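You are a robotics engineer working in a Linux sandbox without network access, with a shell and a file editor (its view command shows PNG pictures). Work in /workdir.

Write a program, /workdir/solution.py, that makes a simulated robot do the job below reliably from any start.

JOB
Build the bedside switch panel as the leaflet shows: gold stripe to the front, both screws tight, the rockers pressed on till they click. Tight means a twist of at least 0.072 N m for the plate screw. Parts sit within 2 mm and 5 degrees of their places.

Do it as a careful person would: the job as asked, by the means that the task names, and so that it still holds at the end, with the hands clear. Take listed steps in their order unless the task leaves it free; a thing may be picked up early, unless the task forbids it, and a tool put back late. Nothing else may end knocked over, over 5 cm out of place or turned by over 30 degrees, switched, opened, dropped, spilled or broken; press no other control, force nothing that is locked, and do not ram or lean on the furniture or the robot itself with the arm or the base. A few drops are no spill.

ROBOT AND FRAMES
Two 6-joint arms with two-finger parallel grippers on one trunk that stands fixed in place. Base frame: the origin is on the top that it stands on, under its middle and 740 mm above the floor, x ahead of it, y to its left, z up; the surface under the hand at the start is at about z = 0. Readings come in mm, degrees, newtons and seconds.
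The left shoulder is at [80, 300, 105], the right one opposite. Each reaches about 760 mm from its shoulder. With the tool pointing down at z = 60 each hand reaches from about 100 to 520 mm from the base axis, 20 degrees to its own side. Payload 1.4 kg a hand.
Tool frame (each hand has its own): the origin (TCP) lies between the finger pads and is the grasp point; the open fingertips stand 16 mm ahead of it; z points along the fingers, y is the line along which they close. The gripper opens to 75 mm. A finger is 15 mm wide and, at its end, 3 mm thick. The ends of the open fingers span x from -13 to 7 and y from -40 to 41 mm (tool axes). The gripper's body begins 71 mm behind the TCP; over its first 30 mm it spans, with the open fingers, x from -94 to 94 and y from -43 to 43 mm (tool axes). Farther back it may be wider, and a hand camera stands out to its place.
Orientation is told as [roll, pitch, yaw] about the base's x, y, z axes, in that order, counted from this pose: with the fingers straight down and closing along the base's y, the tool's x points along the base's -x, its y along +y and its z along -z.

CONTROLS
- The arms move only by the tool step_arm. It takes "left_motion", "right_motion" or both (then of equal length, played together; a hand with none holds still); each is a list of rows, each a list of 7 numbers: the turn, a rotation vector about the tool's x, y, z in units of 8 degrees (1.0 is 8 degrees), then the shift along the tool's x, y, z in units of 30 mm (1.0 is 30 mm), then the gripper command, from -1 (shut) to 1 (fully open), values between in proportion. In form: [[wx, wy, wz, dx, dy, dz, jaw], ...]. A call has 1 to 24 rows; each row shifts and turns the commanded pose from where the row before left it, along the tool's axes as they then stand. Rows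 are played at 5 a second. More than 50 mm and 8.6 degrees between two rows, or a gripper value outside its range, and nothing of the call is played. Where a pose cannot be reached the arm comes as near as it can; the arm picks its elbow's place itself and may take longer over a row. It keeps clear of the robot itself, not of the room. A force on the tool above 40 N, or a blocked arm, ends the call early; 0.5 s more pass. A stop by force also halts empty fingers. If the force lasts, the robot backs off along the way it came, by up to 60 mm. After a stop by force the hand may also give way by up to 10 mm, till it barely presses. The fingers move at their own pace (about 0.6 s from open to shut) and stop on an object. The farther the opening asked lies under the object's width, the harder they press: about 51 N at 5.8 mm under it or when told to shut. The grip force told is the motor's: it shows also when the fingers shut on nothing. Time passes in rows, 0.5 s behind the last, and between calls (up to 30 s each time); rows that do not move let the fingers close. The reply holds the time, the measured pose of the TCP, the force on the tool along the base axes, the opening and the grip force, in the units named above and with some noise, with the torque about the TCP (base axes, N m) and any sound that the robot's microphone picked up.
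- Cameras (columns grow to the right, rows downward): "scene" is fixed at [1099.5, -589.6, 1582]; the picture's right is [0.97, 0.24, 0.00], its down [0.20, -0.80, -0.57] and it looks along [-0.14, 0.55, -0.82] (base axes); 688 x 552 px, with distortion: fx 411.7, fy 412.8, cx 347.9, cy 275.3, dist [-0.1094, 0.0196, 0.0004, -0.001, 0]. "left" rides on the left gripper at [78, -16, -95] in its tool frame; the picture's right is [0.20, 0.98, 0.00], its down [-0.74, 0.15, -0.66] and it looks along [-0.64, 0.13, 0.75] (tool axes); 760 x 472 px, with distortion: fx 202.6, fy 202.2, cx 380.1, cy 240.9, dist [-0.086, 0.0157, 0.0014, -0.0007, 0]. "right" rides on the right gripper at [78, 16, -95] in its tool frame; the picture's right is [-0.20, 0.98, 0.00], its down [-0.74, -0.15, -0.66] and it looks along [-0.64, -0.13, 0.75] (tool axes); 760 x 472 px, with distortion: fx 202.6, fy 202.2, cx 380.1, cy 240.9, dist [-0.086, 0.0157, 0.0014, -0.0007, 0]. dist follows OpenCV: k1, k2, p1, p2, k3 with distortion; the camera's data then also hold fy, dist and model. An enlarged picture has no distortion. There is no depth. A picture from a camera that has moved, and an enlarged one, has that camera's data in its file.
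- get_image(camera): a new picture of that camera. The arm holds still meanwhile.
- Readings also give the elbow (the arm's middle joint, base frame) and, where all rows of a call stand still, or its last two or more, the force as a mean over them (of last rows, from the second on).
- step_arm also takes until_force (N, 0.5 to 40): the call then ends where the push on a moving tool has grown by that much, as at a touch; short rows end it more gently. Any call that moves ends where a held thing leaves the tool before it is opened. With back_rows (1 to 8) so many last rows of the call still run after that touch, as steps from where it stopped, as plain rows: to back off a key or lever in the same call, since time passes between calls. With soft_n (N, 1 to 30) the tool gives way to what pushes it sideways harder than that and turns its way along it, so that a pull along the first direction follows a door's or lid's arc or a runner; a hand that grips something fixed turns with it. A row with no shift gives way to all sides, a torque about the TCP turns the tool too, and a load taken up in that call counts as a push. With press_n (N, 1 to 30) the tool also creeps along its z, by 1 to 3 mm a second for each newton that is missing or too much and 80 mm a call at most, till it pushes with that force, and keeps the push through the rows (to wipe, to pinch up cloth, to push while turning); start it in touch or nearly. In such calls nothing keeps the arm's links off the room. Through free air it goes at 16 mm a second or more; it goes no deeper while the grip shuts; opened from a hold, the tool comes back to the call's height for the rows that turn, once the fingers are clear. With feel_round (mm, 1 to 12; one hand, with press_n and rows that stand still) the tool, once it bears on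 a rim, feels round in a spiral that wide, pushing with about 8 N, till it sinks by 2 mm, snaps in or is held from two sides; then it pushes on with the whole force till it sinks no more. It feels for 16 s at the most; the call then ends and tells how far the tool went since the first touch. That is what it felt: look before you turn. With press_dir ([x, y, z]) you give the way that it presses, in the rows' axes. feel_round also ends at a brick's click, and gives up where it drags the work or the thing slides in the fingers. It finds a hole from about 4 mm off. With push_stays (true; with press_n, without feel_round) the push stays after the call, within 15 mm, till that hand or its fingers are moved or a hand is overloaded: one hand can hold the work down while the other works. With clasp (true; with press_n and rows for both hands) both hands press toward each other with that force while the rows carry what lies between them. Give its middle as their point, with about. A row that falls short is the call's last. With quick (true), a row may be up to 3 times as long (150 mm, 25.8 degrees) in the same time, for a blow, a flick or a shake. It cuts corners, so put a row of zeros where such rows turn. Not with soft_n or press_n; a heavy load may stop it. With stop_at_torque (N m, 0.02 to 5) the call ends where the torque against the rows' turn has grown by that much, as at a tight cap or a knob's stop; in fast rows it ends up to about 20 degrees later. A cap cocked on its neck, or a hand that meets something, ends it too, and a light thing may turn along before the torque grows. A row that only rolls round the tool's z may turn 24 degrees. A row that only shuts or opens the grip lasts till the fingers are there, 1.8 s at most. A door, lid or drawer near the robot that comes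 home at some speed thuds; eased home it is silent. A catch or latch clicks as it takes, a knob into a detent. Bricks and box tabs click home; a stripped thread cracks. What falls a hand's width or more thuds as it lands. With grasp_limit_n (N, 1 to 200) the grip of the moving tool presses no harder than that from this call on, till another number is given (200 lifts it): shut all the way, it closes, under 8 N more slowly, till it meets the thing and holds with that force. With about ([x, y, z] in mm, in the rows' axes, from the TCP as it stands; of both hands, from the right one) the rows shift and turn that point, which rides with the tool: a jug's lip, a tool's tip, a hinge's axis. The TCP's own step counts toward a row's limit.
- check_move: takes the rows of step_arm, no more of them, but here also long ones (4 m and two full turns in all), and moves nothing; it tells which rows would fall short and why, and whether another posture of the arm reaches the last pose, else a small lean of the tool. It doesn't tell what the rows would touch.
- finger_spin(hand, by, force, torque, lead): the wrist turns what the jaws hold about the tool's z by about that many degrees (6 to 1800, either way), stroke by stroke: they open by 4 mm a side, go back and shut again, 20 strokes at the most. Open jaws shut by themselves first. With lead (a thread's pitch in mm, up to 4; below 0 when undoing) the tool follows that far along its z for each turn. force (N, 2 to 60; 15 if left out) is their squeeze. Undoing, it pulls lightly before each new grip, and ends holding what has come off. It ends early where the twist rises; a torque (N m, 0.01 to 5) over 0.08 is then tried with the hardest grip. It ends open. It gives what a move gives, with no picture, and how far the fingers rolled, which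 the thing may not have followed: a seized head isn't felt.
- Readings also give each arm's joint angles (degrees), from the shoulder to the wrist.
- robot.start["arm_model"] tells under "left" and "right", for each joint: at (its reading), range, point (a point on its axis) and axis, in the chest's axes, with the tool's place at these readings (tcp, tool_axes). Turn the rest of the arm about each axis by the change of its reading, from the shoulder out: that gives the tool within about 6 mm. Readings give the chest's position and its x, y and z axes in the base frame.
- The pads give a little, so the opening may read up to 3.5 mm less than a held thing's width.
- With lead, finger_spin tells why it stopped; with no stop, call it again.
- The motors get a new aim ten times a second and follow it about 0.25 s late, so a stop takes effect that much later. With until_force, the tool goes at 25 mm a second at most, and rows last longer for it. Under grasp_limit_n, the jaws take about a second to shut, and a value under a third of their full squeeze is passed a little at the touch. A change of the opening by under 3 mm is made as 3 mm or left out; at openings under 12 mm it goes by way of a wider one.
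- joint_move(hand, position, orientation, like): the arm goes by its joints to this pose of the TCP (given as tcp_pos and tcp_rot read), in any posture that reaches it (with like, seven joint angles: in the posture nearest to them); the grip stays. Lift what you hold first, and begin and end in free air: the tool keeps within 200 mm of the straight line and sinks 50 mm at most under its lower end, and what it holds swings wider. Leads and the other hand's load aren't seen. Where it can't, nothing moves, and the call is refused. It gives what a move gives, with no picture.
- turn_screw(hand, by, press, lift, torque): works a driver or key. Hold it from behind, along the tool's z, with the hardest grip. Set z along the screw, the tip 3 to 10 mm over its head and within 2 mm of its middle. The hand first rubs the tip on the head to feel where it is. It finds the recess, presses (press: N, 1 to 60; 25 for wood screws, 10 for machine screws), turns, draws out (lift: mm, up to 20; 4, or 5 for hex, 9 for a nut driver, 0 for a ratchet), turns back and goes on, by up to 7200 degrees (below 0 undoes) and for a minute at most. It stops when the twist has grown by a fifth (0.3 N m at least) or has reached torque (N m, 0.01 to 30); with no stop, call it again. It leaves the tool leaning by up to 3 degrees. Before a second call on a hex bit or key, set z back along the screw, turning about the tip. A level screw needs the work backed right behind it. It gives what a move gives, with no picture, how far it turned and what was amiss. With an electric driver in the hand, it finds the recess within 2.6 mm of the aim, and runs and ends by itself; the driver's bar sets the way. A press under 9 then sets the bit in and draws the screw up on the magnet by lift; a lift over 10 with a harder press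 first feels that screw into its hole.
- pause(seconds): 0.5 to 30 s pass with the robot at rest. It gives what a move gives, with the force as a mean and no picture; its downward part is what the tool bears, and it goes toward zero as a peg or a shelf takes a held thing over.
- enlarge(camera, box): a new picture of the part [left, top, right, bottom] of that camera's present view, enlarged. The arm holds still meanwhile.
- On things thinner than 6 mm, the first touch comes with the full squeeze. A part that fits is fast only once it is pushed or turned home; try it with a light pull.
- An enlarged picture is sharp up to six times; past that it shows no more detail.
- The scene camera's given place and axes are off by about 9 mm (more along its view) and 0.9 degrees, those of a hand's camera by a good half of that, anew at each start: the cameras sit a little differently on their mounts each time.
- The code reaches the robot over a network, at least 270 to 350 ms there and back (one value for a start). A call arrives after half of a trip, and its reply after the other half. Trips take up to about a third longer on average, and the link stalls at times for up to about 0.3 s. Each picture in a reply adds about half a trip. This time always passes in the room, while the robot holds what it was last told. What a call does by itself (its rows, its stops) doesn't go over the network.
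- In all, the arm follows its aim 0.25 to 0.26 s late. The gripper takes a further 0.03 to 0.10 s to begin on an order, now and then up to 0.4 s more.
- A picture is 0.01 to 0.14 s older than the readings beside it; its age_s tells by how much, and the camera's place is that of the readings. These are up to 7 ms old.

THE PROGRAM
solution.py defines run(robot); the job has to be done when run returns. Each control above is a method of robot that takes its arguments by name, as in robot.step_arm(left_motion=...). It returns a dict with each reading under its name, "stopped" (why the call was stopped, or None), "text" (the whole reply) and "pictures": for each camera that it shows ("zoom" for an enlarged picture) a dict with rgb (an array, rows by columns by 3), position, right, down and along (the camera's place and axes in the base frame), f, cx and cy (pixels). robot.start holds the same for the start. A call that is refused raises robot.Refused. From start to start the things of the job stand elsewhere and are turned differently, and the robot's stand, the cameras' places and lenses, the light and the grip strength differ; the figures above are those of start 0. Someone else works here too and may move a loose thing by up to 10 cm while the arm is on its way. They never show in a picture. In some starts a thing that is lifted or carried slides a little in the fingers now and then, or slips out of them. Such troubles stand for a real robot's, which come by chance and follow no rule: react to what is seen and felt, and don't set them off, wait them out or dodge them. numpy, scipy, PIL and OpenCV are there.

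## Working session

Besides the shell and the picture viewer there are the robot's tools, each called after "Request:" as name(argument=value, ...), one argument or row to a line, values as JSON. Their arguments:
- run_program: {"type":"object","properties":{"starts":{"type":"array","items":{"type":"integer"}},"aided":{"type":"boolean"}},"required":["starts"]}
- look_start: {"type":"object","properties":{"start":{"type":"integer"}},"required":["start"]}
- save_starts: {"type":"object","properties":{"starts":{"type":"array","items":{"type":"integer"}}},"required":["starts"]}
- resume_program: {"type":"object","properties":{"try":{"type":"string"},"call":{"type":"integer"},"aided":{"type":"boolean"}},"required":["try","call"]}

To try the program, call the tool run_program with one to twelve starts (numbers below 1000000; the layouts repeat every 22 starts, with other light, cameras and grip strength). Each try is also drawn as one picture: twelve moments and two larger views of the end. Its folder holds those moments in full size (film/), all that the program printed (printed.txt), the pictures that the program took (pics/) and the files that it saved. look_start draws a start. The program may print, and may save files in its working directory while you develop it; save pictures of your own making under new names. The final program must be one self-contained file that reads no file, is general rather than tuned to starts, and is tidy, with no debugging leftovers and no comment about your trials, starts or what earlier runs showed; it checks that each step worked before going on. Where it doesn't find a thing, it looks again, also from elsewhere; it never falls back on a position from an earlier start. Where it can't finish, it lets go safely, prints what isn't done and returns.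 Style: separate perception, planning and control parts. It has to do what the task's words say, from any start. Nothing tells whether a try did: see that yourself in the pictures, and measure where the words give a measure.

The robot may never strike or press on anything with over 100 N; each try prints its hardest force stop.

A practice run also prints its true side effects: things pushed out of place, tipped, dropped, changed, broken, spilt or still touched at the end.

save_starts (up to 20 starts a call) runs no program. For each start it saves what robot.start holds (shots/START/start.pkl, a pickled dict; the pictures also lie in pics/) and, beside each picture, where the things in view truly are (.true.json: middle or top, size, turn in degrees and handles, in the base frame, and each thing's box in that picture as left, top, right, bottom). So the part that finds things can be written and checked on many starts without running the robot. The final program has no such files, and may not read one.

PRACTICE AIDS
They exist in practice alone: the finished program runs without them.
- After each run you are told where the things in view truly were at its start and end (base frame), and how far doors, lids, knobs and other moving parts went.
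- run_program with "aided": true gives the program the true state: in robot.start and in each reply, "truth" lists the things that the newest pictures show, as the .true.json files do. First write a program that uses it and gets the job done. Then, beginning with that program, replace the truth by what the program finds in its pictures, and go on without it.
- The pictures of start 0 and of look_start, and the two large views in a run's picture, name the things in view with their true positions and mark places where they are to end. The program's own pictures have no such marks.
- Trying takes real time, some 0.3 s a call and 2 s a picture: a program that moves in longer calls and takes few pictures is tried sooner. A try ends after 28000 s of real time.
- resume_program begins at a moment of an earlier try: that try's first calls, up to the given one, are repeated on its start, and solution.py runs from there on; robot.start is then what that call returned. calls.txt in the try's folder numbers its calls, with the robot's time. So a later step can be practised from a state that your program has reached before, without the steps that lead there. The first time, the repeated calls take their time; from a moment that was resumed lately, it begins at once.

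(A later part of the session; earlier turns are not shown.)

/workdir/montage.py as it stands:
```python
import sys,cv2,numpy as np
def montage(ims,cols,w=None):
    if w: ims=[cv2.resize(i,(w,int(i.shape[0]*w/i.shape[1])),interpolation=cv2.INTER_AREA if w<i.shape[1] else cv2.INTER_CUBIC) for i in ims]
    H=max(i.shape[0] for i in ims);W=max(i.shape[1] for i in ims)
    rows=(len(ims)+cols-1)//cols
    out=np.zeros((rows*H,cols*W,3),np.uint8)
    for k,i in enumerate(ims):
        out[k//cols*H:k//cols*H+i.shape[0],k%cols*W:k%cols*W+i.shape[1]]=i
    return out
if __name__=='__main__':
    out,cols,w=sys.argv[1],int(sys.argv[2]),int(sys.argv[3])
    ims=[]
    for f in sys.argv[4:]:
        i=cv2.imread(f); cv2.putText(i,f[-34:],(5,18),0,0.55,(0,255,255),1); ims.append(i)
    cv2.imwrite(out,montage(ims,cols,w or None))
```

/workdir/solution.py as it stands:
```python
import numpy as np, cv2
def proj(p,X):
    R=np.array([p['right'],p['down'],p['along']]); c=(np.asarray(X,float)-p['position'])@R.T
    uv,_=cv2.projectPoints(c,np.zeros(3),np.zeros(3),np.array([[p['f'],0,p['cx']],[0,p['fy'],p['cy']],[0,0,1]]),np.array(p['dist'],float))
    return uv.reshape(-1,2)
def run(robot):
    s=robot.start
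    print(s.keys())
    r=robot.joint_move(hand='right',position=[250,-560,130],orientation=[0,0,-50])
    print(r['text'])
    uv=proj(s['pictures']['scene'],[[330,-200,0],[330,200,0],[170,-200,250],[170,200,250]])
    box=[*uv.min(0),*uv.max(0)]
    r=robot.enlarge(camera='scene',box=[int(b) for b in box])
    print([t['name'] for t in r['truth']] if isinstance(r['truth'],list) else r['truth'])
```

View /workdir/tmp/m1.png

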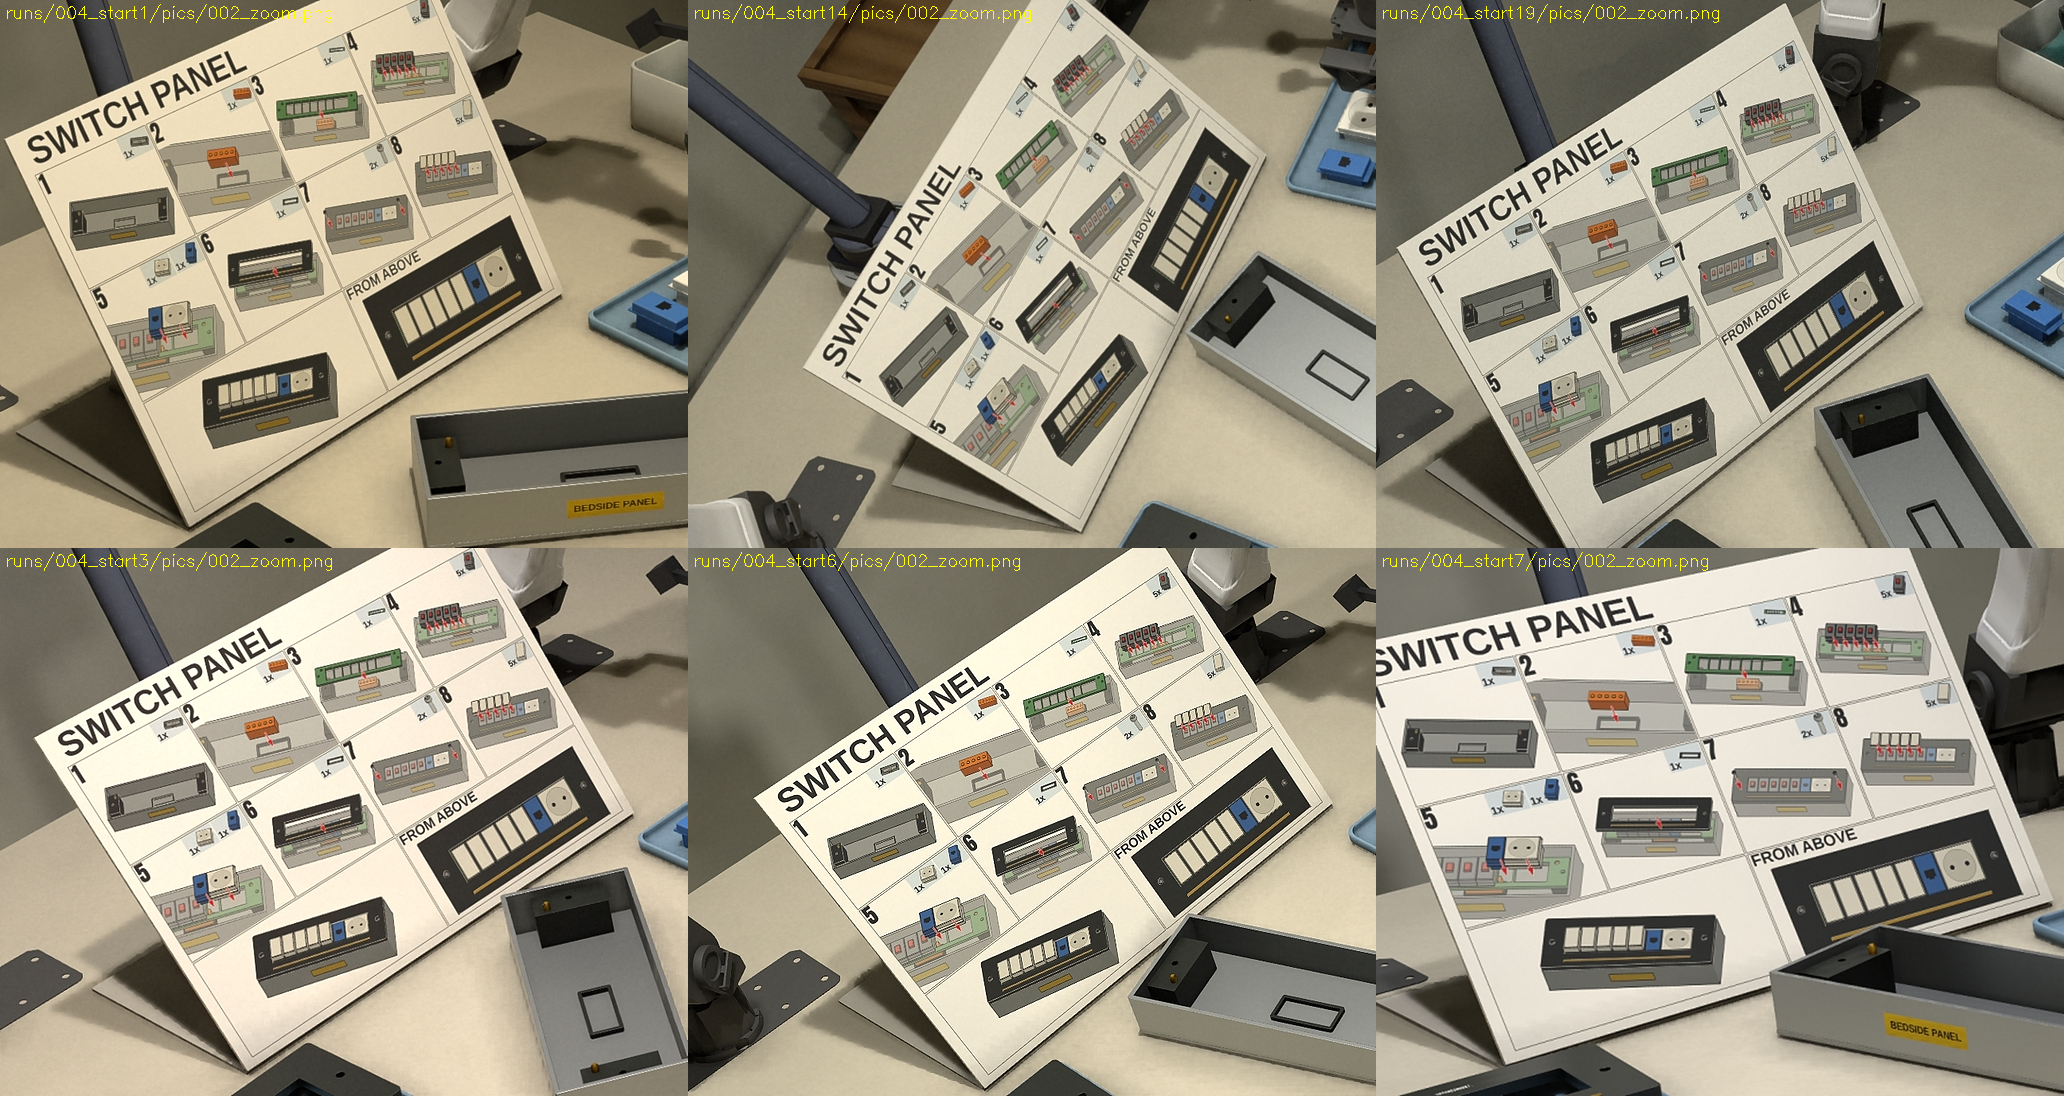

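```bash
cd /workdir; df -h . | tail -1; cat > tmp/k.py <<'E'
import pickle,numpy as np,json
from scipy.spatial.transform import Rotation as Ro
np.set_printoptions(precision=2,suppress=True,linewidth=160)
for s in [0,1,2,7,19]:
  d=pickle.load(open(f'shots/{s}/start.pkl','rb'))
  for side in ['left','right']:
    m=d['arm_model'][side]
    def fk(q):
        R=np.eye(3);t=np.zeros(3);out=[]
        for i in range(7):
            a=np.array(m['axis'][i]);p=np.array(m['point'][i])
            out.append((R@p+t,R@a))
            Ri=Ro.from_rotvec(a*np.radians(q[i]-m['at'][i])).as_matrix()
            t=t+R@(p-Ri@p);R=R@Ri
        return R@np.array(m['tcp'])+t,R@np.array(m['tool_axes']).T,out
    p,R,out=fk([0,0,0,90,90,90,0])
    print(s,side,p,R.ravel(),*[o[0] for o in out if o[1].any()])
for s in [0,1,2,3,4,5,6,7,8,9,11,12,13,14,15,16,17,18,19]:
    d=pickle.load(open(f'shots/{s}/start.pkl','rb'))
    th={}
    for c in ['scene','left','right']:
        for x in json.load(open(f'shots/{s}/pics/000_{c}.true.json'))['things']:
            th[(x['name'],tuple(x['centre']))]=x
    print(s,d['left_tcp_pos'],d['right_tcp_pos'],[(x['name'][7:10],*[int(v) for v in x['centre']],int(x['yaw'])) for x in th.values() if 'switch' in x['name'] and x['yaw'] not in (90,91)],[x for x in th.values() if 'screw' in x['name']])
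E
python3 tmp/k.py
```

```text
/dev/vda        252G  1.5G   80G   2% /
0 left [281.01 299.99  83.7 ] [-1.  0.  0.  0.  1. -0.  0. -0. -1.] [ 60.  300.  -40.9] [ 80.   300.01   0.  ] [ 80.02 300.01 264.04] [325.03 299.99 324.07] [364.47 300.   250.01] [324.97 299.99 214.75]
0 right [ 281.02 -300.06   83.71] [-1. -0.  0. -0.  1. -0. -0. -0. -1.] [  60.  -300.   -40.9] [  80.   -299.93    0.  ] [  80.   -299.97  264.02] [ 324.97 -300.01  324.06] [ 364.46 -300.06  250.08] [ 324.94 -299.98  214.74]
1 left [280.95 299.96  83.73] [-1.  0. -0. -0.  1. -0.  0. -0. -1.] [ 60.  300.  -40.9] [ 80.   300.02   0.  ] [ 80.   299.97 264.07] [324.98 299.98 324.  ] [364.45 300.02 250.  ] [325.03 300.02 214.7 ]
1 right [ 281.05 -299.97   83.76] [-1.  0.  0.  0.  1. -0. -0.  0. -1.] [  60.  -300.   -40.9] [  80.   -300.02    0.  ] [  79.98 -299.98  263.98] [ 324.95 -299.94  324.05] [ 364.53 -299.97  250.01] [ 325.04 -300.04  214.74]
2 left [281.03 300.    83.74] [-1.  0. -0.  0.  1. -0.  0. -0. -1.] [ 60.  300.  -40.9] [ 79.96 299.94   0.  ] [ 80.02 300.03 263.99] [325.03 299.92 324.  ] [364.52 299.93 249.98] [325.01 299.99 214.69]
2 right [ 280.97 -299.97   83.77] [-1.  0.  0.  0.  1.  0. -0.  0. -1.] [  60.  -300.   -40.9] [  80.   -299.98   -0.  ] [  79.94 -299.99  264.02] [ 324.98 -299.98  324.06] [ 364.49 -300.03  250.08] [ 324.98 -300.03  214.75]
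7 left [281.01 299.98  83.79] [-1.  0.  0.  0.  1. -0. -0. -0. -1.] [ 60.  300.  -40.9] [ 80.   299.99   0.  ] [ 80.   299.97 264.08] [325.   299.99 324.1 ] [364.5  299.96 250.02] [324.99 300.02 214.79]
7 right [ 281.01 -299.96   83.68] [-1. -0.  0. -0.  1.  0. -0.  0. -1.] [  60.  -300.   -40.9] [  80.   -299.93    0.  ] [  79.96 -299.94  264.06] [ 324.99 -299.99  323.96] [ 364.46 -300.02  250.03] [ 325.05 -299.95  214.73]
19 left [280.95 299.96  83.79] [-1. -0.  0.  0.  1. -0. -0. -0. -1.] [ 60.  300.  -40.9] [ 80.   300.02   0.  ] [ 80.   299.92 263.99] [324.99 299.98 324.06] [364.47 300.02 250.04] [324.98 299.96 214.75]
19 right [ 281.07 -300.     83.77] [-1.  0.  0.  0.  1. -0. -0.  0. -1.] [  60.  -300.   -40.9] [  80.   -299.94    0.  ] [  79.94 -299.98  264.07] [ 324.94 -300.02  324.03] [ 364.5  -299.99  250.03] [ 324.97 -300.02  214.73]
0 [396.5, 293.4, 113.2] [399.2, -292.4, 121.7] [('mod', 478, 486, 15, -157)] []
1 [398.5, 292.9, 114.0] [398.3, -293.0, 122.2] [('mod', 581, 418, 19, -30), ('mod', 469, 481, 15, -89), ('roc', 471, 308, 10, 59)] []
2 [260.7, 477.9, 125.0] [398.0, -293.7, 121.1] [] []
3 [398.3, 293.4, 105.1] [398.8, -293.7, 121.7] [('mod', 585, 489, 15, -64), ('roc', 467, 221, 10, 72), ('roc', 473, 306, 10, -84)] []
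4 [398.4, 293.2, 112.4] [398.9, -293.7, 121.4] [('mod', 564, 485, 15, -142)] []
5 [397.4, 293.1, 112.4] [399.2, -293.2, 121.3] [('mod', 480, 484, 15, 176), ('mod', 538, 488, 15, 52), ('mod', 578, 306, 19, -137)] []
6 [398.4, 292.7, 113.7] [398.6, -293.1, 121.9] [('mod', 532, 478, 15, 100)] []
7 [397.7, 293.9, 112.6] [397.3, -292.8, 121.3] [('mod', 569, 379, 19, 86), ('mod', 539, 434, 15, 67), ('roc', 477, 316, 10, 48)] []
8 [397.5, 293.4, 112.3] [399.5, -293.3, 121.2] [('mod', 528, 482, 15, -87)] []
9 [397.8, 293.6, 113.0] [398.3, -293.4, 121.5] [('mod', 583, 269, 19, -103), ('mod', 533, 487, 15, -66)] []
11 [399.0, 292.9, 116.0] [397.0, -293.4, 123.9] [('mod', 469, 483, 15, -20), ('mod', 591, 482, 15, 110)] []
12 [397.7, 293.2, 112.6] [399.3, -293.7, 120.8] [('mod', 508, 477, 15, 51), ('mod', 604, 488, 15, -14), ('roc', 498, 363, 10, 114)] []
13 [398.9, 293.5, 113.4] [399.2, -293.5, 121.6] [] [{'name': 'plate screw', 'centre': [375.0, 372.0, 17.0], 'size': [9.0, 9.0, 26.0], 'yaw': 90.0, 'tilt': 0, 'foot_top_z': [4.0, 30.0]}]
14 [397.5, 293.0, 107.2] [399.1, -293.6, 121.0] [('mod', 536, 488, 15, 143)] []
15 [397.9, 293.3, 112.7] [398.4, -293.2, 121.6] [('mod', 583, 343, 19, -115), ('mod', 543, 484, 15, -176), ('mod', 609, 483, 15, 63)] []
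16 [397.8, 293.0, 113.0] [399.2, -293.8, 121.7] [('mod', 584, 409, 19, 169), ('mod', 462, 487, 15, 71), ('roc', 494, 433, 10, -92)] []
17 [398.7, 292.8, 114.1] [398.6, -293.3, 122.3] [('mod', 523, 435, 15, 93)] []
18 [398.7, 292.5, 112.1] [399.4, -294.5, 121.2] [('mod', 608, 485, 15, -72), ('mod', 552, 213, 19, -5), ('mod', 555, 282, 19, -71), ('mod', 509, 489, 15, -74), ('roc', 477, 313, 10, 73)] []
19 [260.2, 478.0, 112.6] [306.5, -294.2, 125.0] [('mod', 554, 415, 19, -104), ('mod', 556, 490, 15, -128), ('roc', 474, 262, 10, 35)] []
```

```bash
mkdir -p /workdir/src /workdir/data; cd /workdir; cat > src/geom.py <<'E'
import time

import cv2
import numpy as np
from scipy import ndimage
from scipy.optimize import least_squares
from scipy.spatial.transform import Rotation

# ======================================================================================
# Geometry and kinematics (mm and degrees; poses are 4 x 4 matrices)
# ======================================================================================

DOWN = np.diag([-1.0, 1.0, -1.0])


def rot(axis, degrees):
    """Rotation matrix about a coordinate axis ('x', 'y' or 'z')."""
    c, s = np.cos(np.radians(degrees)), np.sin(np.radians(degrees))
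    i, j = {"x": (1, 2), "y": (2, 0), "z": (0, 1)}[axis]
    R = np.eye(3)
    R[i, i], R[i, j], R[j, i], R[j, j] = c, -s, s, c
    return R


def from_rotvec(degrees):
    return cv2.Rodrigues(np.radians(np.asarray(degrees, float)))[0]


def rotvec(R):
    return np.degrees(Rotation.from_matrix(R[:3, :3]).as_rotvec())


def pose(p=(0, 0, 0), R=None):
    T = np.eye(4)
    T[:3, 3] = p
    if R is not None:
        T[:3, :3] = R
    return T


def flat_pose(x, y, z, yaw):
    return pose((x, y, z), rot("z", yaw))


def inv(T):
    return pose(-T[:3, :3].T @ T[:3, 3], T[:3, :3].T)


def apply(T, points):
    return np.asarray(points, float) @ T[:3, :3].T + T[:3, 3]


def shifted(T, d):
    return pose(T[:3, 3] + d, T[:3, :3])


def yaw_of(T):
    return np.degrees(np.arctan2(T[1, 0] - T[0, 1], T[0, 0] + T[1, 1]))


def tilt_of(T):
    return np.degrees(np.arccos(np.clip(abs(T[2, 2]), 0, 1)))


def wrap(degrees, period=360.0):
    return (degrees + period / 2) % period - period / 2


def twist(T):
    """Shift and rotation vector of a pose, as six numbers."""
    return np.r_[T[:3, 3], rotvec(T)]


def from_twist(v):
    return pose(v[:3], from_rotvec(v[3:]))


def blend(A, B, t):
    """The pose at fraction t of the straight way from A to B."""
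    turn = rotvec(A[:3, :3].T @ B[:3, :3])
    return pose(A[:3, 3] + t * (B[:3, 3] - A[:3, 3]), A[:3, :3] @ from_rotvec(t * turn))


def reading_pose(position, angles):
    return pose(position, rot("z", angles[2]) @ rot("y", angles[1]) @ rot("x", angles[0]) @ DOWN)


def reading_angles(T):
    return Rotation.from_matrix(T[:3, :3] @ DOWN).as_euler("xyz", degrees=True)


class Kinematics:
    """One arm: base turn, shoulder, elbow, wrist pitch, wrist swing and tool roll."""

    LOW = np.array([-148.0, -88.0, 2.0, -88.0, 2.0, -118.0])
    HIGH = np.array([173.0, 118.0, 175.0, 88.0, 178.0, 118.0])
    SHOULDER = (20.0, 105.0)
    UPPER, FORE, WRIST, HAND, OFFSET = 264.0, (245.0, 60.0), 74.0, 166.3, 44.0

    def __init__(self, side):
        self.sign = 1.0 if side == "left" else -1.0
        self.base = np.array([60.0, 300.0 * self.sign, 0.0])

    def frames(self, q):
        """Point and axis of each joint, and the tool's pose."""
        s = self.sign
        R1 = rot("z", -s * q[0])
        R2 = R1 @ rot("y", q[1])
        R3 = R2 @ rot("y", q[2] - 90)
        R4 = R3 @ rot("y", q[3] - 90)
        R5 = R4 @ rot("x", s * (q[4] - 90))
        R6 = R5 @ rot("z", s * q[5])
        p2 = self.base + R1 @ [self.SHOULDER[0], 0, self.SHOULDER[1]]
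        p3 = p2 + R2[:, 2] * self.UPPER
        p4 = p3 + R3 @ [self.FORE[0], 0, self.FORE[1]]
        p5 = p4 - R4[:, 2] * self.WRIST
        tcp = p5 + R6 @ [-self.OFFSET, 0, -self.HAND]
        points = np.array([self.base, p2, p3, p4, p5, p5])
        axes = np.array([-s * R1[:, 2], R1[:, 1], R1[:, 1], R1[:, 1], s * R4[:, 0], s * R5[:, 2]])
        return points, axes, pose(tcp, R6 @ DOWN)

    def forward(self, q):
        return self.frames(q)[2]

    def inverse(self, T):
        """Joint angles (elbow up) and the reach left over in mm, negative when out of reach."""
        s = self.sign
        x, z = T[:3, 0], T[:3, 2]
        p5 = T[:3, 3] - self.OFFSET * x - self.HAND * z - self.base
        heading = np.arctan2(p5[1], p5[0])
        out = np.array([np.cos(heading), np.sin(heading), 0.0])
        side = np.array([-out[1], out[0], 0.0])
        lean = np.arctan2(z @ out, -z[2])
        swing = np.arcsin(np.clip(z @ side, -1, 1))
        axis5 = np.cos(lean) * out + [0, 0, np.sin(lean)]
        roll = np.arctan2(np.cross(axis5, -x) @ -z, axis5 @ -x)
        r = p5 @ out - self.WRIST * np.sin(lean) - self.SHOULDER[0]
        h = p5[2] + self.WRIST * np.cos(lean) - self.SHOULDER[1]
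        fore, span = np.hypot(*self.FORE), np.hypot(r, h)
        bend = np.arccos(np.clip((span ** 2 - self.UPPER ** 2 - fore ** 2) / (2 * self.UPPER * fore), -1, 1))
        q2 = np.arctan2(r, h) - np.arctan2(fore * np.sin(bend), self.UPPER + fore * np.cos(bend))
        q3 = bend + np.arctan2(self.FORE[1], self.FORE[0])
        q = np.degrees([-s * heading, q2, q3, np.pi - lean - q2 - q3, np.pi / 2 + s * swing, s * roll])
        return q, self.UPPER + fore - span

    def margin(self, T):
        """Room left at this pose, in degrees, to the nearest joint limit or the stretched elbow."""
        q, spare = self.inverse(T)
        return min((q - self.LOW).min(), (self.HIGH - q).min(), (spare - 8.0) * 0.7)
E
cat > src/devlog.py <<'E'

import pickle as _pickle, os as _os
class Rec:
    """dev: wraps the robot and records all replies"""
    def __init__(self, robot):
        self._r = robot; self.start = robot.start; self.Refused = robot.Refused; self.n = 0
        self._f = open('rec.pkl', 'wb'); self._save('start', {}, robot.start)
    def _save(self, name, kw, r):
        d = dict(r)
        if d.get('pictures'):
            d['pictures'] = {c: {k: (cv2.imencode('.png', v, [cv2.IMWRITE_PNG_COMPRESSION, 1])[1] if k == 'rgb' else v) for k, v in p.items()} for c, p in d['pictures'].items()}
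        _pickle.dump((self.n, name, kw, d, time.time()), self._f); self._f.flush()
    def note(self, what, **kw):
        _pickle.dump((self.n, 'note:' + what, kw, {}, time.time()), self._f); self._f.flush()
    def __getattr__(self, name):
        def call(**kw):
            self.n += 1
            r = getattr(self._r, name)(**kw)
            self._save(name, kw, r)
            return r
        return call
E
cat > dev.py <<'E'
import pickle,glob,cv2,numpy as np,os
np.set_printoptions(precision=2,suppress=True,linewidth=190)
def load(path,pics=False):
    if os.path.isdir(path): path=glob.glob(path+'/**/rec.pkl',recursive=True)[0]
    out=[]
    with open(path,'rb') as f:
        while True:
            try: out.append(pickle.load(f))
            except (EOFError,pickle.UnpicklingError): break
    return out
def pic(p):
    p=dict(p)
    if p['rgb'].ndim<3: p['rgb']=cv2.imdecode(p['rgb'],cv2.IMREAD_COLOR)
    return p
def save(name,rgb): cv2.imwrite(name,rgb[...,::-1])
E
cat > tmp/e1.py <<'E'

def run(robot):
    robot=Rec(robot)
    r=robot.joint_move(hand='right',position=[400,-300,110],orientation=[0,0,0])
    def mv(v,n=1,**kw):
        row=[v[3]/8/n,v[4]/8/n,v[5]/8/n,v[0]/30/n,v[1]/30/n,v[2]/30/n,1]
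        return robot.step_arm(right_motion=[row]*n,**kw)
    for k in range(3): mv(np.zeros(6))
    robot.pause(seconds=3)
    for ax in range(6):
        for sg in [1]*10+[-1]*16+[1]*6:
            v=np.zeros(6);v[ax]=sg*(0.7 if ax<3 else 0.4)
            mv(v)
    for ax in range(3):
        for d in (20,-20,-20,20,5,-5,-5,5):
            v=np.zeros(6);v[ax]=d
            mv(v,4)
            robot.pause(seconds=1)
E
cat src/geom.py src/devlog.py tmp/e1.py > solution.py
python3 - <<'E'
import pickle
exec(open('/workdir/src/geom.py').read())
d=pickle.load(open('/workdir/shots/19/start.pkl','rb'))
for s in ['left','right']:
    k=Kinematics(s);q=np.delete(d[s+'_joint angles'],2);T=k.forward(q)
    print(T[:3,3],reading_angles(T),d[s+'_tcp_pos'],d[s+'_tcp_rot'],q,k.inverse(reading_pose(d[s+'_tcp_pos'],d[s+'_tcp_rot'])))
    q=np.array([30,20,80,40,60,50.]);print(k.inverse(k.forward(q)))
E
```

```text
[260.10194004 478.05341943 112.66214173] [-0.81312874 -0.58210343  1.20413064] [260.2, 478.0, 112.6] [-0.8, -0.6, 1.2] [-36.8   6.7 100.2  73.1  89.  -35.6] (array([-36.78016785,   6.69001475, 100.22221694,  73.06529812,
        89.00026416, -35.5841607 ]), np.float64(140.02049303165347))
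(array([30., 20., 80., 40., 60., 50.]), np.float64(83.82484294591342))
[ 306.75158883 -294.03190529  125.00431605] [ 0.69147     0.41457161 -0.49994185] [306.5, -294.2, 125.0] [0.7, 0.4, -0.5] [  0.7   4.4 100.1  75.9  89.3   1.2] (array([  0.66288694,   4.33154093, 100.17232357,  75.88184637,
        89.29202631,   1.16294739]), np.float64(139.86668908748584))
(array([30., 20., 80., 40., 60., 50.]), np.float64(83.82484294591342))
```

Request:
run_program(
  starts=[1],
)

```text
start 1: the program ran to its end; ended at 297 s after 245 calls; force stops 0; side effects: none; picture: runs/005_start1/film.png
truly, at the start (base frame, mm): wall box middle [504.0, 17.0, 24.0], turned 52.0 degrees; grid frame middle [515.0, -316.0, 17.0], turned 90.0 degrees; switch module middle [563.0, 211.0, 19.0], turned 90.0 degrees; switch module middle [563.0, 263.0, 19.0], turned 90.0 degrees; cover plate middle [403.0, -316.0, 18.0], turned 90.0 degrees; switch module middle [563.0, 315.0, 19.0], turned 90.0 degrees; switch module middle [581.0, 418.0, 19.0], turned -30.0 degrees; switch module middle [469.0, 481.0, 15.0], turned -89.0 degrees; terminal block middle [580.0, -316.0, 14.0], turned 90.0 degrees; telephone jack module middle [400.0, 207.0, 17.0], turned 90.0 degrees; socket module middle [400.0, 270.0, 17.0], turned 90.0 degrees; switch rocker middle [487.0, 211.0, 10.0], turned 90.0 degrees; switch rocker middle [487.0, 419.0, 10.0], turned 90.0 degrees; switch rocker middle [487.0, 263.0, 10.0], turned 90.0 degrees; switch rocker middle [471.0, 308.0, 10.0], turned 59.0 degrees; switch rocker middle [487.0, 367.0, 10.0], turned 90.0 degrees
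truly, at the end (base frame, mm): wall box middle [504.0, 17.0, 24.0], turned 52.0 degrees; grid frame middle [515.0, -316.0, 17.0], turned 90.0 degrees; switch module middle [563.0, 211.0, 19.0], turned 90.0 degrees; switch module middle [563.0, 263.0, 19.0], turned 90.0 degrees; cover plate middle [403.0, -316.0, 18.0], turned 90.0 degrees; switch module middle [563.0, 315.0, 19.0], turned 90.0 degrees; switch module middle [581.0, 418.0, 19.0], turned -30.0 degrees; switch module middle [469.0, 481.0, 15.0], turned -89.0 degrees; terminal block middle [580.0, -316.0, 14.0], turned 90.0 degrees; telephone jack module middle [400.0, 207.0, 17.0], turned 90.0 degrees; socket module middle [400.0, 270.0, 17.0], turned 90.0 degrees; switch rocker middle [487.0, 211.0, 10.0], turned 90.0 degrees; switch rocker middle [487.0, 419.0, 10.0], turned 90.0 degrees; switch rocker middle [487.0, 263.0, 10.0], turned 90.0 degrees; switch rocker middle [471.0, 308.0, 10.0], turned 59.0 degrees; switch rocker middle [487.0, 367.0, 10.0], turned 90.0 degrees
```

```bash
cd /workdir; find runs/005_start1 -name 'rec.pkl'; python3 - <<'E'
from dev import *
exec(open('src/geom.py').read())
L=load('runs/005_start1')
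print(len(L), L[-1][4]-L[0][4])
cmd=pose((400,-300,110),DOWN)
for n,name,kw,d,t in L[1:]:
    if name=='step_arm':
        for r in kw['right_motion']: cmd=cmd@pose(np.array(r[3:6])*30,from_rotvec(np.array(r[:3])*8))
    if n<38 or 70<n<102 and n%2==0 or 166<n<198 and n%2==0 or (n>197 and name=='pause'):
        print(n,name[:4],cmd[:3,3],reading_angles(cmd)[::2],d['right_tcp_pos'],d['right_tcp_rot'],d['right_wrist_force'],np.delete(d['right_joint angles'],2))
print(L[3][3]['text'])
E
```

```text
runs/005_start1/rec.pkl
246 195.25940895080566
1 join [ 400. -300.  110.] [0. 0.] [397.6, -294.3, 112.6] [0.7, 1.1, -0.3] [2.3, -0.2, 1.1] [ 0.5 25.6 76.2 79.3 89.3  0.9]
2 step [ 400. -300.  110.] [0. 0.] [399.7, -294.4, 112.0] [0.7, 0.5, -0.3] [2.4, -0.1, 1.9] [ 0.5 25.6 76.2 78.8 89.3  0.8]
3 step [ 400. -300.  110.] [0. 0.] [399.6, -294.4, 112.0] [0.7, 0.6, -0.3] [2.0, 0.2, 1.0] [ 0.5 25.6 76.2 78.8 89.3  0.8]
4 step [ 400. -300.  110.] [0. 0.] [399.6, -294.5, 111.9] [0.7, 0.6, -0.3] [2.9, 0.2, 0.2] [ 0.5 25.6 76.2 78.8 89.3  0.8]
5 paus [ 400. -300.  110.] [0. 0.] [399.4, -294.8, 111.7] [0.7, 0.6, -0.4] [1.7, 0.2, 0.8] [ 0.4 25.5 76.3 78.8 89.3  0.8]
6 step [ 399.3 -300.   110. ] [0. 0.] [399.3, -294.9, 111.7] [0.7, 0.6, -0.4] [2.0, -0.7, 1.2] [ 0.4 25.5 76.3 78.8 89.3  0.8]
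7 step [ 398.6 -300.   110. ] [0. 0.] [399.3, -295.0, 111.7] [0.7, 0.6, -0.3] [3.3, 1.1, 1.0] [ 0.4 25.5 76.4 78.7 89.3  0.7]
8 step [ 397.9 -300.   110. ] [0. 0.] [399.1, -295.1, 111.5] [0.7, 0.7, -0.3] [2.7, 1.1, 1.9] [ 0.4 25.5 76.5 78.7 89.3  0.7]
9 step [ 397.2 -300.   110. ] [0. 0.] [397.9, -295.3, 110.0] [0.7, 0.9, -0.3] [2.6, 0.8, 2.0] [ 0.4 25.5 76.9 78.6 89.3  0.7]
10 step [ 396.5 -300.   110. ] [0. 0.] [396.1, -295.4, 108.2] [0.7, 1.3, -0.3] [4.2, 0.3, 2.0] [ 0.4 25.4 77.4 78.4 89.3  0.7]
11 step [ 395.8 -300.   110. ] [0. 0.] [396.3, -295.4, 108.1] [0.7, 1.3, -0.3] [3.3, 0.8, 0.5] [ 0.4 25.4 77.5 78.4 89.3  0.7]
12 step [ 395.1 -300.   110. ] [0. 0.] [395.1, -295.7, 106.5] [0.7, 1.5, -0.3] [4.0, 1.5, 1.5] [ 0.3 25.4 77.9 78.2 89.3  0.7]
13 step [ 394.4 -300.   110. ] [0. 0.] [395.1, -295.8, 106.5] [0.7, 1.5, -0.4] [2.9, 0.4, 1.7] [ 0.3 25.4 77.9 78.2 89.3  0.7]
14 step [ 393.7 -300.   110. ] [0. 0.] [394.2, -295.6, 105.5] [0.7, 1.7, -0.4] [4.7, -0.8, 1.2] [ 0.3 25.4 78.2 78.2 89.3  0.7]
15 step [ 393. -300.  110.] [0. 0.] [392.8, -295.9, 104.9] [0.6, 1.8, -0.4] [4.8, 0.2, 1.3] [ 0.3 25.1 78.8 77.9 89.3  0.7]
16 step [ 393.7 -300.   110. ] [0. 0.] [392.8, -296.0, 104.9] [0.6, 1.8, -0.4] [2.7, 0.7, 0.8] [ 0.3 25.1 78.8 77.9 89.3  0.7]
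17 step [ 394.4 -300.   110. ] [0. 0.] [392.8, -296.0, 105.0] [0.6, 1.8, -0.4] [1.9, 0.5, -0.1] [ 0.3 25.1 78.7 77.9 89.3  0.7]
18 step [ 395.1 -300.   110. ] [0. 0.] [392.8, -296.1, 105.0] [0.6, 1.8, -0.4] [2.6, 0.1, 0.5] [ 0.3 25.1 78.7 77.9 89.3  0.7]
19 step [ 395.8 -300.   110. ] [0. 0.] [392.8, -296.1, 105.1] [0.6, 1.8, -0.4] [1.5, 0.1, -1.0] [ 0.3 25.1 78.7 77.9 89.3  0.7]
20 step [ 396.5 -300.   110. ] [0. 0.] [392.9, -296.2, 105.1] [0.6, 1.8, -0.4] [-1.3, 1.1, 0.1] [ 0.3 25.1 78.7 78.  89.3  0.7]
21 step [ 397.2 -300.   110. ] [0. 0.] [393.0, -296.2, 105.2] [0.6, 1.8, -0.4] [0.0, 0.2, 0.0] [ 0.3 25.1 78.7 78.  89.3  0.7]
22 step [ 397.9 -300.   110. ] [0. 0.] [393.1, -296.3, 105.3] [0.6, 1.8, -0.4] [-0.9, 0.2, -0.5] [ 0.2 25.2 78.6 78.  89.3  0.6]
23 step [ 398.6 -300.   110. ] [0. 0.] [393.2, -296.3, 105.4] [0.6, 1.8, -0.4] [-1.9, 0.1, -1.5] [ 0.2 25.2 78.6 78.  89.3  0.6]
24 step [ 399.3 -300.   110. ] [0. 0.] [393.5, -296.2, 105.2] [0.6, 1.7, -0.4] [-1.9, -0.1, -0.7] [ 0.2 25.2 78.5 78.  89.3  0.6]
25 step [ 400. -300.  110.] [0. 0.] [395.1, -296.3, 106.8] [0.6, 1.3, -0.4] [-1.8, 0.3, -1.6] [ 0.2 25.2 78.1 78.  89.4  0.6]
26 step [ 400.7 -300.   110. ] [0. 0.] [396.2, -296.3, 107.9] [0.6, 1.1, -0.4] [-2.9, 0.3, -1.6] [ 0.2 25.2 77.8 78.1 89.4  0.6]
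27 step [ 401.4 -300.   110. ] [0. 0.] [397.0, -296.3, 108.4] [0.6, 0.9, -0.4] [-2.5, 0.9, -1.5] [ 0.2 25.2 77.6 78.1 89.4  0.6]
28 step [ 402.1 -300.   110. ] [0. 0.] [397.1, -296.3, 108.4] [0.6, 0.9, -0.4] [-2.6, -0.5, -1.1] [ 0.2 25.2 77.6 78.  89.4  0.6]
29 step [ 402.8 -300.   110. ] [0. 0.] [397.3, -296.3, 108.5] [0.6, 0.9, -0.4] [-2.5, 0.0, -1.6] [ 0.2 25.2 77.6 78.  89.4  0.6]
30 step [ 403.5 -300.   110. ] [0. 0.] [399.1, -296.2, 109.9] [0.6, 0.4, -0.4] [-4.2, -0.1, -2.0] [ 0.2 25.3 77.1 78.1 89.4  0.6]
31 step [ 404.2 -300.   110. ] [0. 0.] [401.0, -296.3, 111.7] [0.6, 0.0, -0.4] [-4.7, 0.0, -1.6] [ 0.2 25.3 76.6 78.1 89.4  0.6]
32 step [ 403.5 -300.   110. ] [0. 0.] [401.1, -296.3, 111.7] [0.6, 0.0, -0.4] [-3.4, 0.3, -2.2] [ 0.2 25.3 76.6 78.1 89.4  0.6]
33 step [ 402.8 -300.   110. ] [0. 0.] [401.1, -296.4, 111.7] [0.6, 0.0, -0.4] [-2.3, -0.4, -1.0] [ 0.2 25.3 76.6 78.1 89.4  0.6]
34 step [ 402.1 -300.   110. ] [0. 0.] [401.2, -296.5, 111.8] [0.6, -0.1, -0.4] [-1.8, 1.1, -1.6] [ 0.2 25.3 76.6 78.1 89.4  0.6]
35 step [ 401.4 -300.   110. ] [0. 0.] [401.2, -296.5, 111.7] [0.6, -0.1, -0.4] [-0.4, -0.3, -0.3] [ 0.2 25.3 76.6 78.  89.4  0.6]
36 step [ 400.7 -300.   110. ] [0. 0.] [401.2, -296.6, 111.7] [0.6, -0.1, -0.4] [-0.9, 0.0, -1.2] [ 0.2 25.3 76.6 78.  89.4  0.6]
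37 step [ 400. -300.  110.] [0. 0.] [401.1, -296.6, 111.7] [0.6, -0.1, -0.4] [0.0, -0.3, -0.2] [ 0.2 25.3 76.6 78.  89.4  0.6]
72 step [ 400.  -300.   107.9] [0. 0.] [400.4, -298.3, 110.8] [0.6, 0.1, -0.1] [1.7, 0.5, 0.8] [ 0.  25.2 76.9 78.  89.4  0.1]
74 step [ 400.  -300.   106.5] [0. 0.] [399.9, -298.7, 110.2] [0.5, 0.2, -0.1] [2.6, 0.3, 1.1] [-0.1 25.2 77.1 77.9 89.5  0.1]
76 step [ 400.  -300.   105.1] [0. 0.] [399.4, -298.6, 108.5] [0.5, 0.3, -0.1] [1.6, -0.2, 1.5] [ 0.  25.2 77.5 77.6 89.5  0.1]
78 step [ 400.  -300.   103.7] [0. 0.] [399.2, -298.8, 107.5] [0.5, 0.3, -0.1] [2.8, -0.2, 1.1] [-0.1 25.2 77.7 77.4 89.5  0.1]
80 step [ 400.  -300.   103.7] [0. 0.] [399.0, -298.6, 106.5] [0.5, 0.3, -0.1] [2.2, -0.1, 1.9] [ 0.  25.2 78.  77.1 89.5  0.1]
82 step [ 400.  -300.   105.1] [0. 0.] [399.0, -298.7, 106.5] [0.5, 0.4, -0.1] [-0.3, 0.2, 1.4] [ 0.  25.2 78.  77.2 89.5  0.1]
84 step [ 400.  -300.   106.5] [0. 0.] [399.0, -298.6, 106.5] [0.5, 0.4, -0.1] [-0.9, 0.0, -0.9] [ 0.  25.2 78.  77.2 89.5  0.1]
86 step [ 400.  -300.   107.9] [0. 0.] [399.0, -298.5, 106.6] [0.5, 0.4, -0.1] [-0.3, 0.5, -0.5] [ 0.  25.2 77.9 77.2 89.5  0.1]
88 step [ 400.  -300.   109.3] [0. 0.] [398.9, -298.5, 106.8] [0.5, 0.4, -0.1] [-1.9, -0.3, -1.2] [ 0.  25.2 77.9 77.3 89.5  0.1]
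90 step [ 400.  -300.   110.7] [0. 0.] [399.0, -298.4, 107.0] [0.5, 0.4, 0.0] [-2.6, 1.0, -2.2] [ 0.  25.2 77.8 77.3 89.5  0.1]
92 step [ 400.  -300.   112.1] [0. 0.] [398.5, -298.3, 107.5] [0.5, 0.5, -0.1] [-2.8, 0.2, -2.0] [ 0.  25.2 77.8 77.5 89.5  0.1]
94 step [ 400.  -300.   113.5] [0. 0.] [399.4, -298.6, 109.7] [0.5, 0.3, -0.1] [-2.8, -0.4, -1.5] [ 0.  25.3 77.1 77.9 89.5  0.1]
96 step [ 400.  -300.   113.5] [0. 0.] [398.8, -298.5, 110.5] [0.5, 0.4, -0.1] [-1.6, -0.4, -2.1] [ 0.  25.3 77.  78.2 89.5  0.1]
98 step [ 400.  -300.   112.1] [0. 0.] [399.2, -298.5, 110.6] [0.5, 0.3, -0.1] [-1.8, -0.2, -2.0] [ 0.  25.3 77.  78.1 89.5  0. ]
100 step [ 400.  -300.   110.7] [0. 0.] [399.3, -298.9, 110.6] [0.5, 0.3, -0.1] [0.0, 0.6, -0.1] [-0.1 25.2 77.  78.1 89.5  0. ]
168 step [ 400. -300.  110.] [ 0.  -1.2] [398.4, -299.4, 110.5] [0.5, -0.4, -0.4] [-4.0, 0.3, -0.3] [-0.2 24.3 78.3 77.1 89.5  0.2]
170 step [ 400. -300.  110.] [ 0. -2.] [398.5, -299.7, 110.7] [0.6, -0.4, -1.2] [-3.9, 0.4, -2.8] [-0.3 24.3 78.2 77.1 89.4  0.8]
172 step [ 400. -300.  110.] [ 0.  -2.8] [398.8, -299.7, 110.7] [0.6, -0.5, -1.7] [-2.1, 0.2, -0.3] [-0.4 24.3 78.2 77.1 89.4  1.4]
174 step [ 400. -300.  110.] [ 0.  -3.6] [398.9, -299.2, 110.8] [0.6, -0.5, -2.4] [-2.5, -0.5, -1.1] [-0.4 24.3 78.2 77.1 89.4  2. ]
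176 step [ 400. -300.  110.] [ 0.  -3.6] [399.0, -298.7, 110.9] [0.6, -0.5, -3.0] [-3.1, 0.1, -0.8] [-0.4 24.3 78.1 77.1 89.5  2.6]
178 step [ 400. -300.  110.] [ 0.  -2.8] [398.8, -298.0, 111.1] [0.5, -0.4, -2.8] [-3.5, 0.8, -1.7] [-0.3 24.3 78.  77.2 89.5  2.6]
180 step [ 400. -300.  110.] [ 0. -2.] [399.0, -298.3, 111.1] [0.6, -0.5, -2.8] [-1.8, 0.1, 0.3] [-0.3 24.3 78.1 77.1 89.5  2.5]
182 step [ 400. -300.  110.] [ 0.  -1.2] [399.1, -298.3, 111.2] [0.6, -0.5, -2.1] [-1.4, -0.1, -1.6] [-0.2 24.3 78.  77.1 89.5  1.8]
184 step [ 400. -300.  110.] [ 0.  -0.4] [399.2, -298.4, 111.2] [0.6, -0.6, -1.3] [-1.5, -0.1, 0.2] [-0.2 24.3 78.  77.1 89.5  1.1]
186 step [ 400. -300.  110.] [0.  0.4] [399.2, -298.5, 111.2] [0.5, -0.6, -0.8] [-1.9, -1.4, 0.0] [-0.1 24.4 78.  77.1 89.5  0.7]
188 step [ 400. -300.  110.] [0.  1.2] [399.4, -299.3, 111.3] [0.5, -0.6, 0.2] [-1.8, -0.1, -0.3] [-0.1 24.4 77.9 77.1 89.5 -0.3]
190 step [ 400. -300.  110.] [0. 2.] [399.6, -299.7, 111.3] [0.5, -0.6, 0.8] [-0.2, 0.7, 0.6] [-0.1 24.3 78.  77.1 89.5 -0.9]
192 step [ 400. -300.  110.] [0. 2.] [399.5, -299.6, 111.3] [0.5, -0.6, 1.0] [-1.5, -0.3, -0.7] [ 0.  24.4 77.9 77.1 89.5 -1.1]
194 step [ 400. -300.  110.] [0.  1.2] [399.6, -299.6, 111.3] [0.5, -0.6, 1.0] [-2.6, 0.6, -0.9] [ 0.  24.4 77.9 77.1 89.5 -1. ]
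196 step [ 400. -300.  110.] [0.  0.4] [399.6, -299.6, 111.4] [0.5, -0.6, 0.9] [-3.4, 0.2, -1.6] [-0.1 24.4 77.8 77.2 89.5 -0.9]
199 paus [ 380. -300.  110.] [0. 0.] [379.1, -299.7, 106.5] [0.5, 1.2, 0.6] [4.0, -1.7, 0.9] [-0.1 21.3 83.6 76.3 89.5 -0.7]
201 paus [ 400. -300.  110.] [0. 0.] [397.2, -299.4, 110.5] [0.5, -0.7, 0.6] [-3.3, -0.3, -1.6] [-0.1 23.7 79.  76.6 89.5 -0.6]
203 paus [ 420. -300.  110.] [0. 0.] [418.5, -299.7, 111.6] [0.5, -0.9, 0.5] [-3.6, -0.2, -1.1] [-0.1 28.7 71.5 78.9 89.5 -0.6]
205 paus [ 400. -300.  110.] [0. 0.] [400.6, -299.6, 105.3] [0.5, 1.5, 0.5] [3.6, -0.2, 1.4] [-0.1 26.8 76.2 78.5 89.5 -0.6]
207 paus [ 395. -300.  110.] [0. 0.] [395.7, -299.8, 105.2] [0.5, 1.6, 0.5] [3.6, -0.4, 1.8] [-0.1 25.6 77.9 78.1 89.5 -0.6]
209 paus [ 400. -300.  110.] [0. 0.] [396.1, -299.9, 105.4] [0.5, 1.6, 0.5] [-0.7, 0.2, -0.7] [-0.1 25.7 77.7 78.2 89.5 -0.6]
211 paus [ 405. -300.  110.] [0. 0.] [399.6, -299.8, 108.6] [0.5, 0.8, 0.5] [-3.1, 0.2, -1.7] [-0.1 25.8 76.8 78.3 89.5 -0.6]
213 paus [ 400. -300.  110.] [0. 0.] [399.5, -299.9, 108.6] [0.5, 0.7, 0.5] [1.6, -0.1, -0.4] [-0.1 25.7 76.9 78.2 89.5 -0.6]
215 paus [ 400. -280.  110.] [0. 0.] [398.9, -282.3, 108.7] [0.5, 0.7, 0.4] [0.7, 0.0, -0.1] [ 2.5 25.6 76.9 78.1 89.5  2. ]
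217 paus [ 400. -300.  110.] [0. 0.] [399.3, -296.3, 108.8] [0.4, 0.7, -0.4] [1.8, 1.4, 0.7] [ 0.3 25.6 76.9 78.1 89.5  0.7]
219 paus [ 400. -320.  110.] [0. 0.] [399.2, -316.1, 108.7] [0.4, 0.7, -0.3] [1.7, 0.6, 0.1] [-2.6 25.6 76.9 78.1 89.6 -2.3]
221 paus [ 400. -300.  110.] [0. 0.] [399.3, -301.9, 108.4] [0.5, 0.7, 0.4] [2.9, 0.0, 0.8] [-0.4 25.6 77.  78.1 89.6 -0.8]
223 paus [ 400. -295.  110.] [0. 0.] [399.2, -297.6, 108.6] [0.5, 0.7, 0.4] [2.5, -1.2, 1.0] [ 0.2 25.6 77.1 78.1 89.5 -0.2]
225 paus [ 400. -300.  110.] [0. 0.] [399.3, -298.8, 108.6] [0.4, 0.7, 0.2] [0.5, 0.5, 0.0] [ 0.  25.6 77.  78.1 89.6 -0.2]
227 paus [ 400. -305.  110.] [0. 0.] [399.1, -300.6, 108.5] [0.4, 0.7, 0.0] [1.1, 0.5, 0.0] [-0.3 25.6 77.  78.1 89.6 -0.3]
229 paus [ 400. -300.  110.] [0. 0.] [399.1, -299.2, 108.6] [0.4, 0.7, 0.2] [1.1, 0.0, 0.7] [ 0.  25.5 77.1 78.1 89.6 -0.2]
231 paus [ 400. -300.   90.] [0. 0.] [399.9, -299.0, 91.7] [0.4, 0.4, 0.2] [3.0, 0.6, 1.5] [ 0.  25.5 81.  74.  89.6 -0.2]
233 paus [ 400. -300.  110.] [0. 0.] [398.4, -299.4, 102.4] [0.4, 0.9, 0.1] [-1.6, 0.9, -1.7] [-0.1 25.5 78.5 76.8 89.6 -0.2]
235 paus [ 400. -300.  130.] [0. 0.] [399.0, -299.2, 124.0] [0.4, 0.6, 0.2] [-1.8, -1.2, -2.2] [ 0.  25.6 73.5 81.5 89.6 -0.2]
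237 paus [ 400. -300.  110.] [0. 0.] [398.7, -299.5, 109.9] [0.4, 0.7, 0.1] [2.1, -0.3, 1.0] [-0.1 25.5 76.8 78.4 89.6 -0.2]
239 paus [ 400. -300.  105.] [0. 0.] [399.9, -299.2, 106.0] [0.4, 0.4, 0.1] [2.2, -0.1, 1.6] [-0.1 25.5 77.7 77.2 89.6 -0.2]
241 paus [ 400. -300.  110.] [0. 0.] [399.7, -299.6, 106.1] [0.4, 0.5, 0.1] [0.5, 0.1, 0.4] [-0.1 25.5 77.7 77.3 89.6 -0.2]
243 paus [ 400. -300.  115.] [0. 0.] [398.4, -299.6, 107.4] [0.4, 0.8, 0.1] [-1.7, -0.4, -1.6] [-0.1 25.5 77.5 77.9 89.6 -0.2]
245 paus [ 400. -300.  110.] [0. 0.] [398.9, -299.8, 107.5] [0.4, 0.7, 0.1] [-0.5, 0.6, 0.2] [-0.1 25.4 77.5 77.7 89.6 -0.2]
time_s: 3.1
left_tcp_pos: [398.5, 292.8, 114.0]
left_tcp_rot: [-0.9, 0.5, 0.3]
left_wrist_force: [-1.1, -0.1, 0.5]
left_mean force: [-0.42, -0.15, 0.09]
left_torque: [-0.02, 0.0, 0.01]
left_width: 75.0
left_grasp_force: 0.1
left_joint angles: [0.7, 25.2, 0.0, 76.4, 78.9, 89.1, 1.0]
left_elbow: [192.0, 297.9, 344.0]
right_tcp_pos: [399.6, -294.4, 112.0]
right_tcp_rot: [0.7, 0.6, -0.3]
right_wrist_force: [2.0, 0.2, 1.0]
right_mean force: [2.11, 0.24, 1.15]
right_torque: [0.04, 0.02, -0.04]
right_width: 75.0
right_grasp_force: 0.1
right_joint angles: [0.5, 25.6, 0.0, 76.2, 78.8, 89.3, 0.8]
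right_elbow: [193.9, -299.2, 343.1]
right joints allow a turn about the tool's z of: [120.0, -120.0]
chest position: [0.0, -0.1, 104.9]
chest axes: [[1.0, 0.0, 0.0], [0.0, 1.0, 0.0], [0.0, 0.0, 1.0]]
```

```bash
cd /workdir
python3 - <<'E'
from dev import *
import json
def ray(s,u,v):
    p=json.load(open(f'runs/004_start{s}/pics/002_zoom.json'))
    d=np.array(p['right'])*(u-p['cx'])/p['f']+np.array(p['down'])*(v-p['cy'])/p['f']+np.array(p['along'])
    return np.array(p['position']),d/np.linalg.norm(d)
def onz(s,u,v,z=0):
    o,d=ray(s,u,v);return o+d*(z-o[2])/d[2]
def tri(*a):
    A=0;b=0
    for x in a:
        o,d=ray(*x);P=np.eye(3)-np.outer(d,d);A=A+P;b=b+P@o
    return np.linalg.solve(A,b)
print('bottom',onz(1,190,527),onz(1,561,298),onz(14,1083-688,532),onz(14,1266-688,158),onz(19,1581-1376,532),onz(19,1923-1376,303),onz(3,248,1073-548),onz(3,633,817-548),onz(6,986-688,1090-548),onz(6,1332-688,805-548),onz(7,1505-1376,1066-548),onz(7,2052-1376,906-548))
print('back',onz(1,14,435),onz(14,891-688,486))
print('top',tri((1,5,139),(14,803-688,370),(19,1396-1376,247),(3,35,737-548),(6,754-688,797-548)),tri((19,1786-1376,4),(3,474,549-548),(6,1168-688,540-548)))
E
python3 montage.py tmp/m1.png 3 660 shots/{2,7,9,11,12,15,16,18,19}/pics/000_left.png
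```

```text
bottom [ 277.08 -212.72   -0.  ] [252.72 208.59   0.  ] [ 318.19 -191.05    0.  ] [320.63 226.65   0.  ] [ 272.16 -225.68    0.  ] [296.59 164.87   0.  ] [ 284.97 -191.34    0.  ] [292.63 227.44   0.  ] [ 325.22 -193.86    0.  ] [321.11 224.34   0.  ] [ 280.74 -204.5     0.  ] [279.24 222.94  -0.  ]
back [  81.4 -229.2   -0. ] [ 125.53 -191.59    0.  ]
top [ 158.16 -214.72  267.81] [-83.03 397.51  58.8 ]
```

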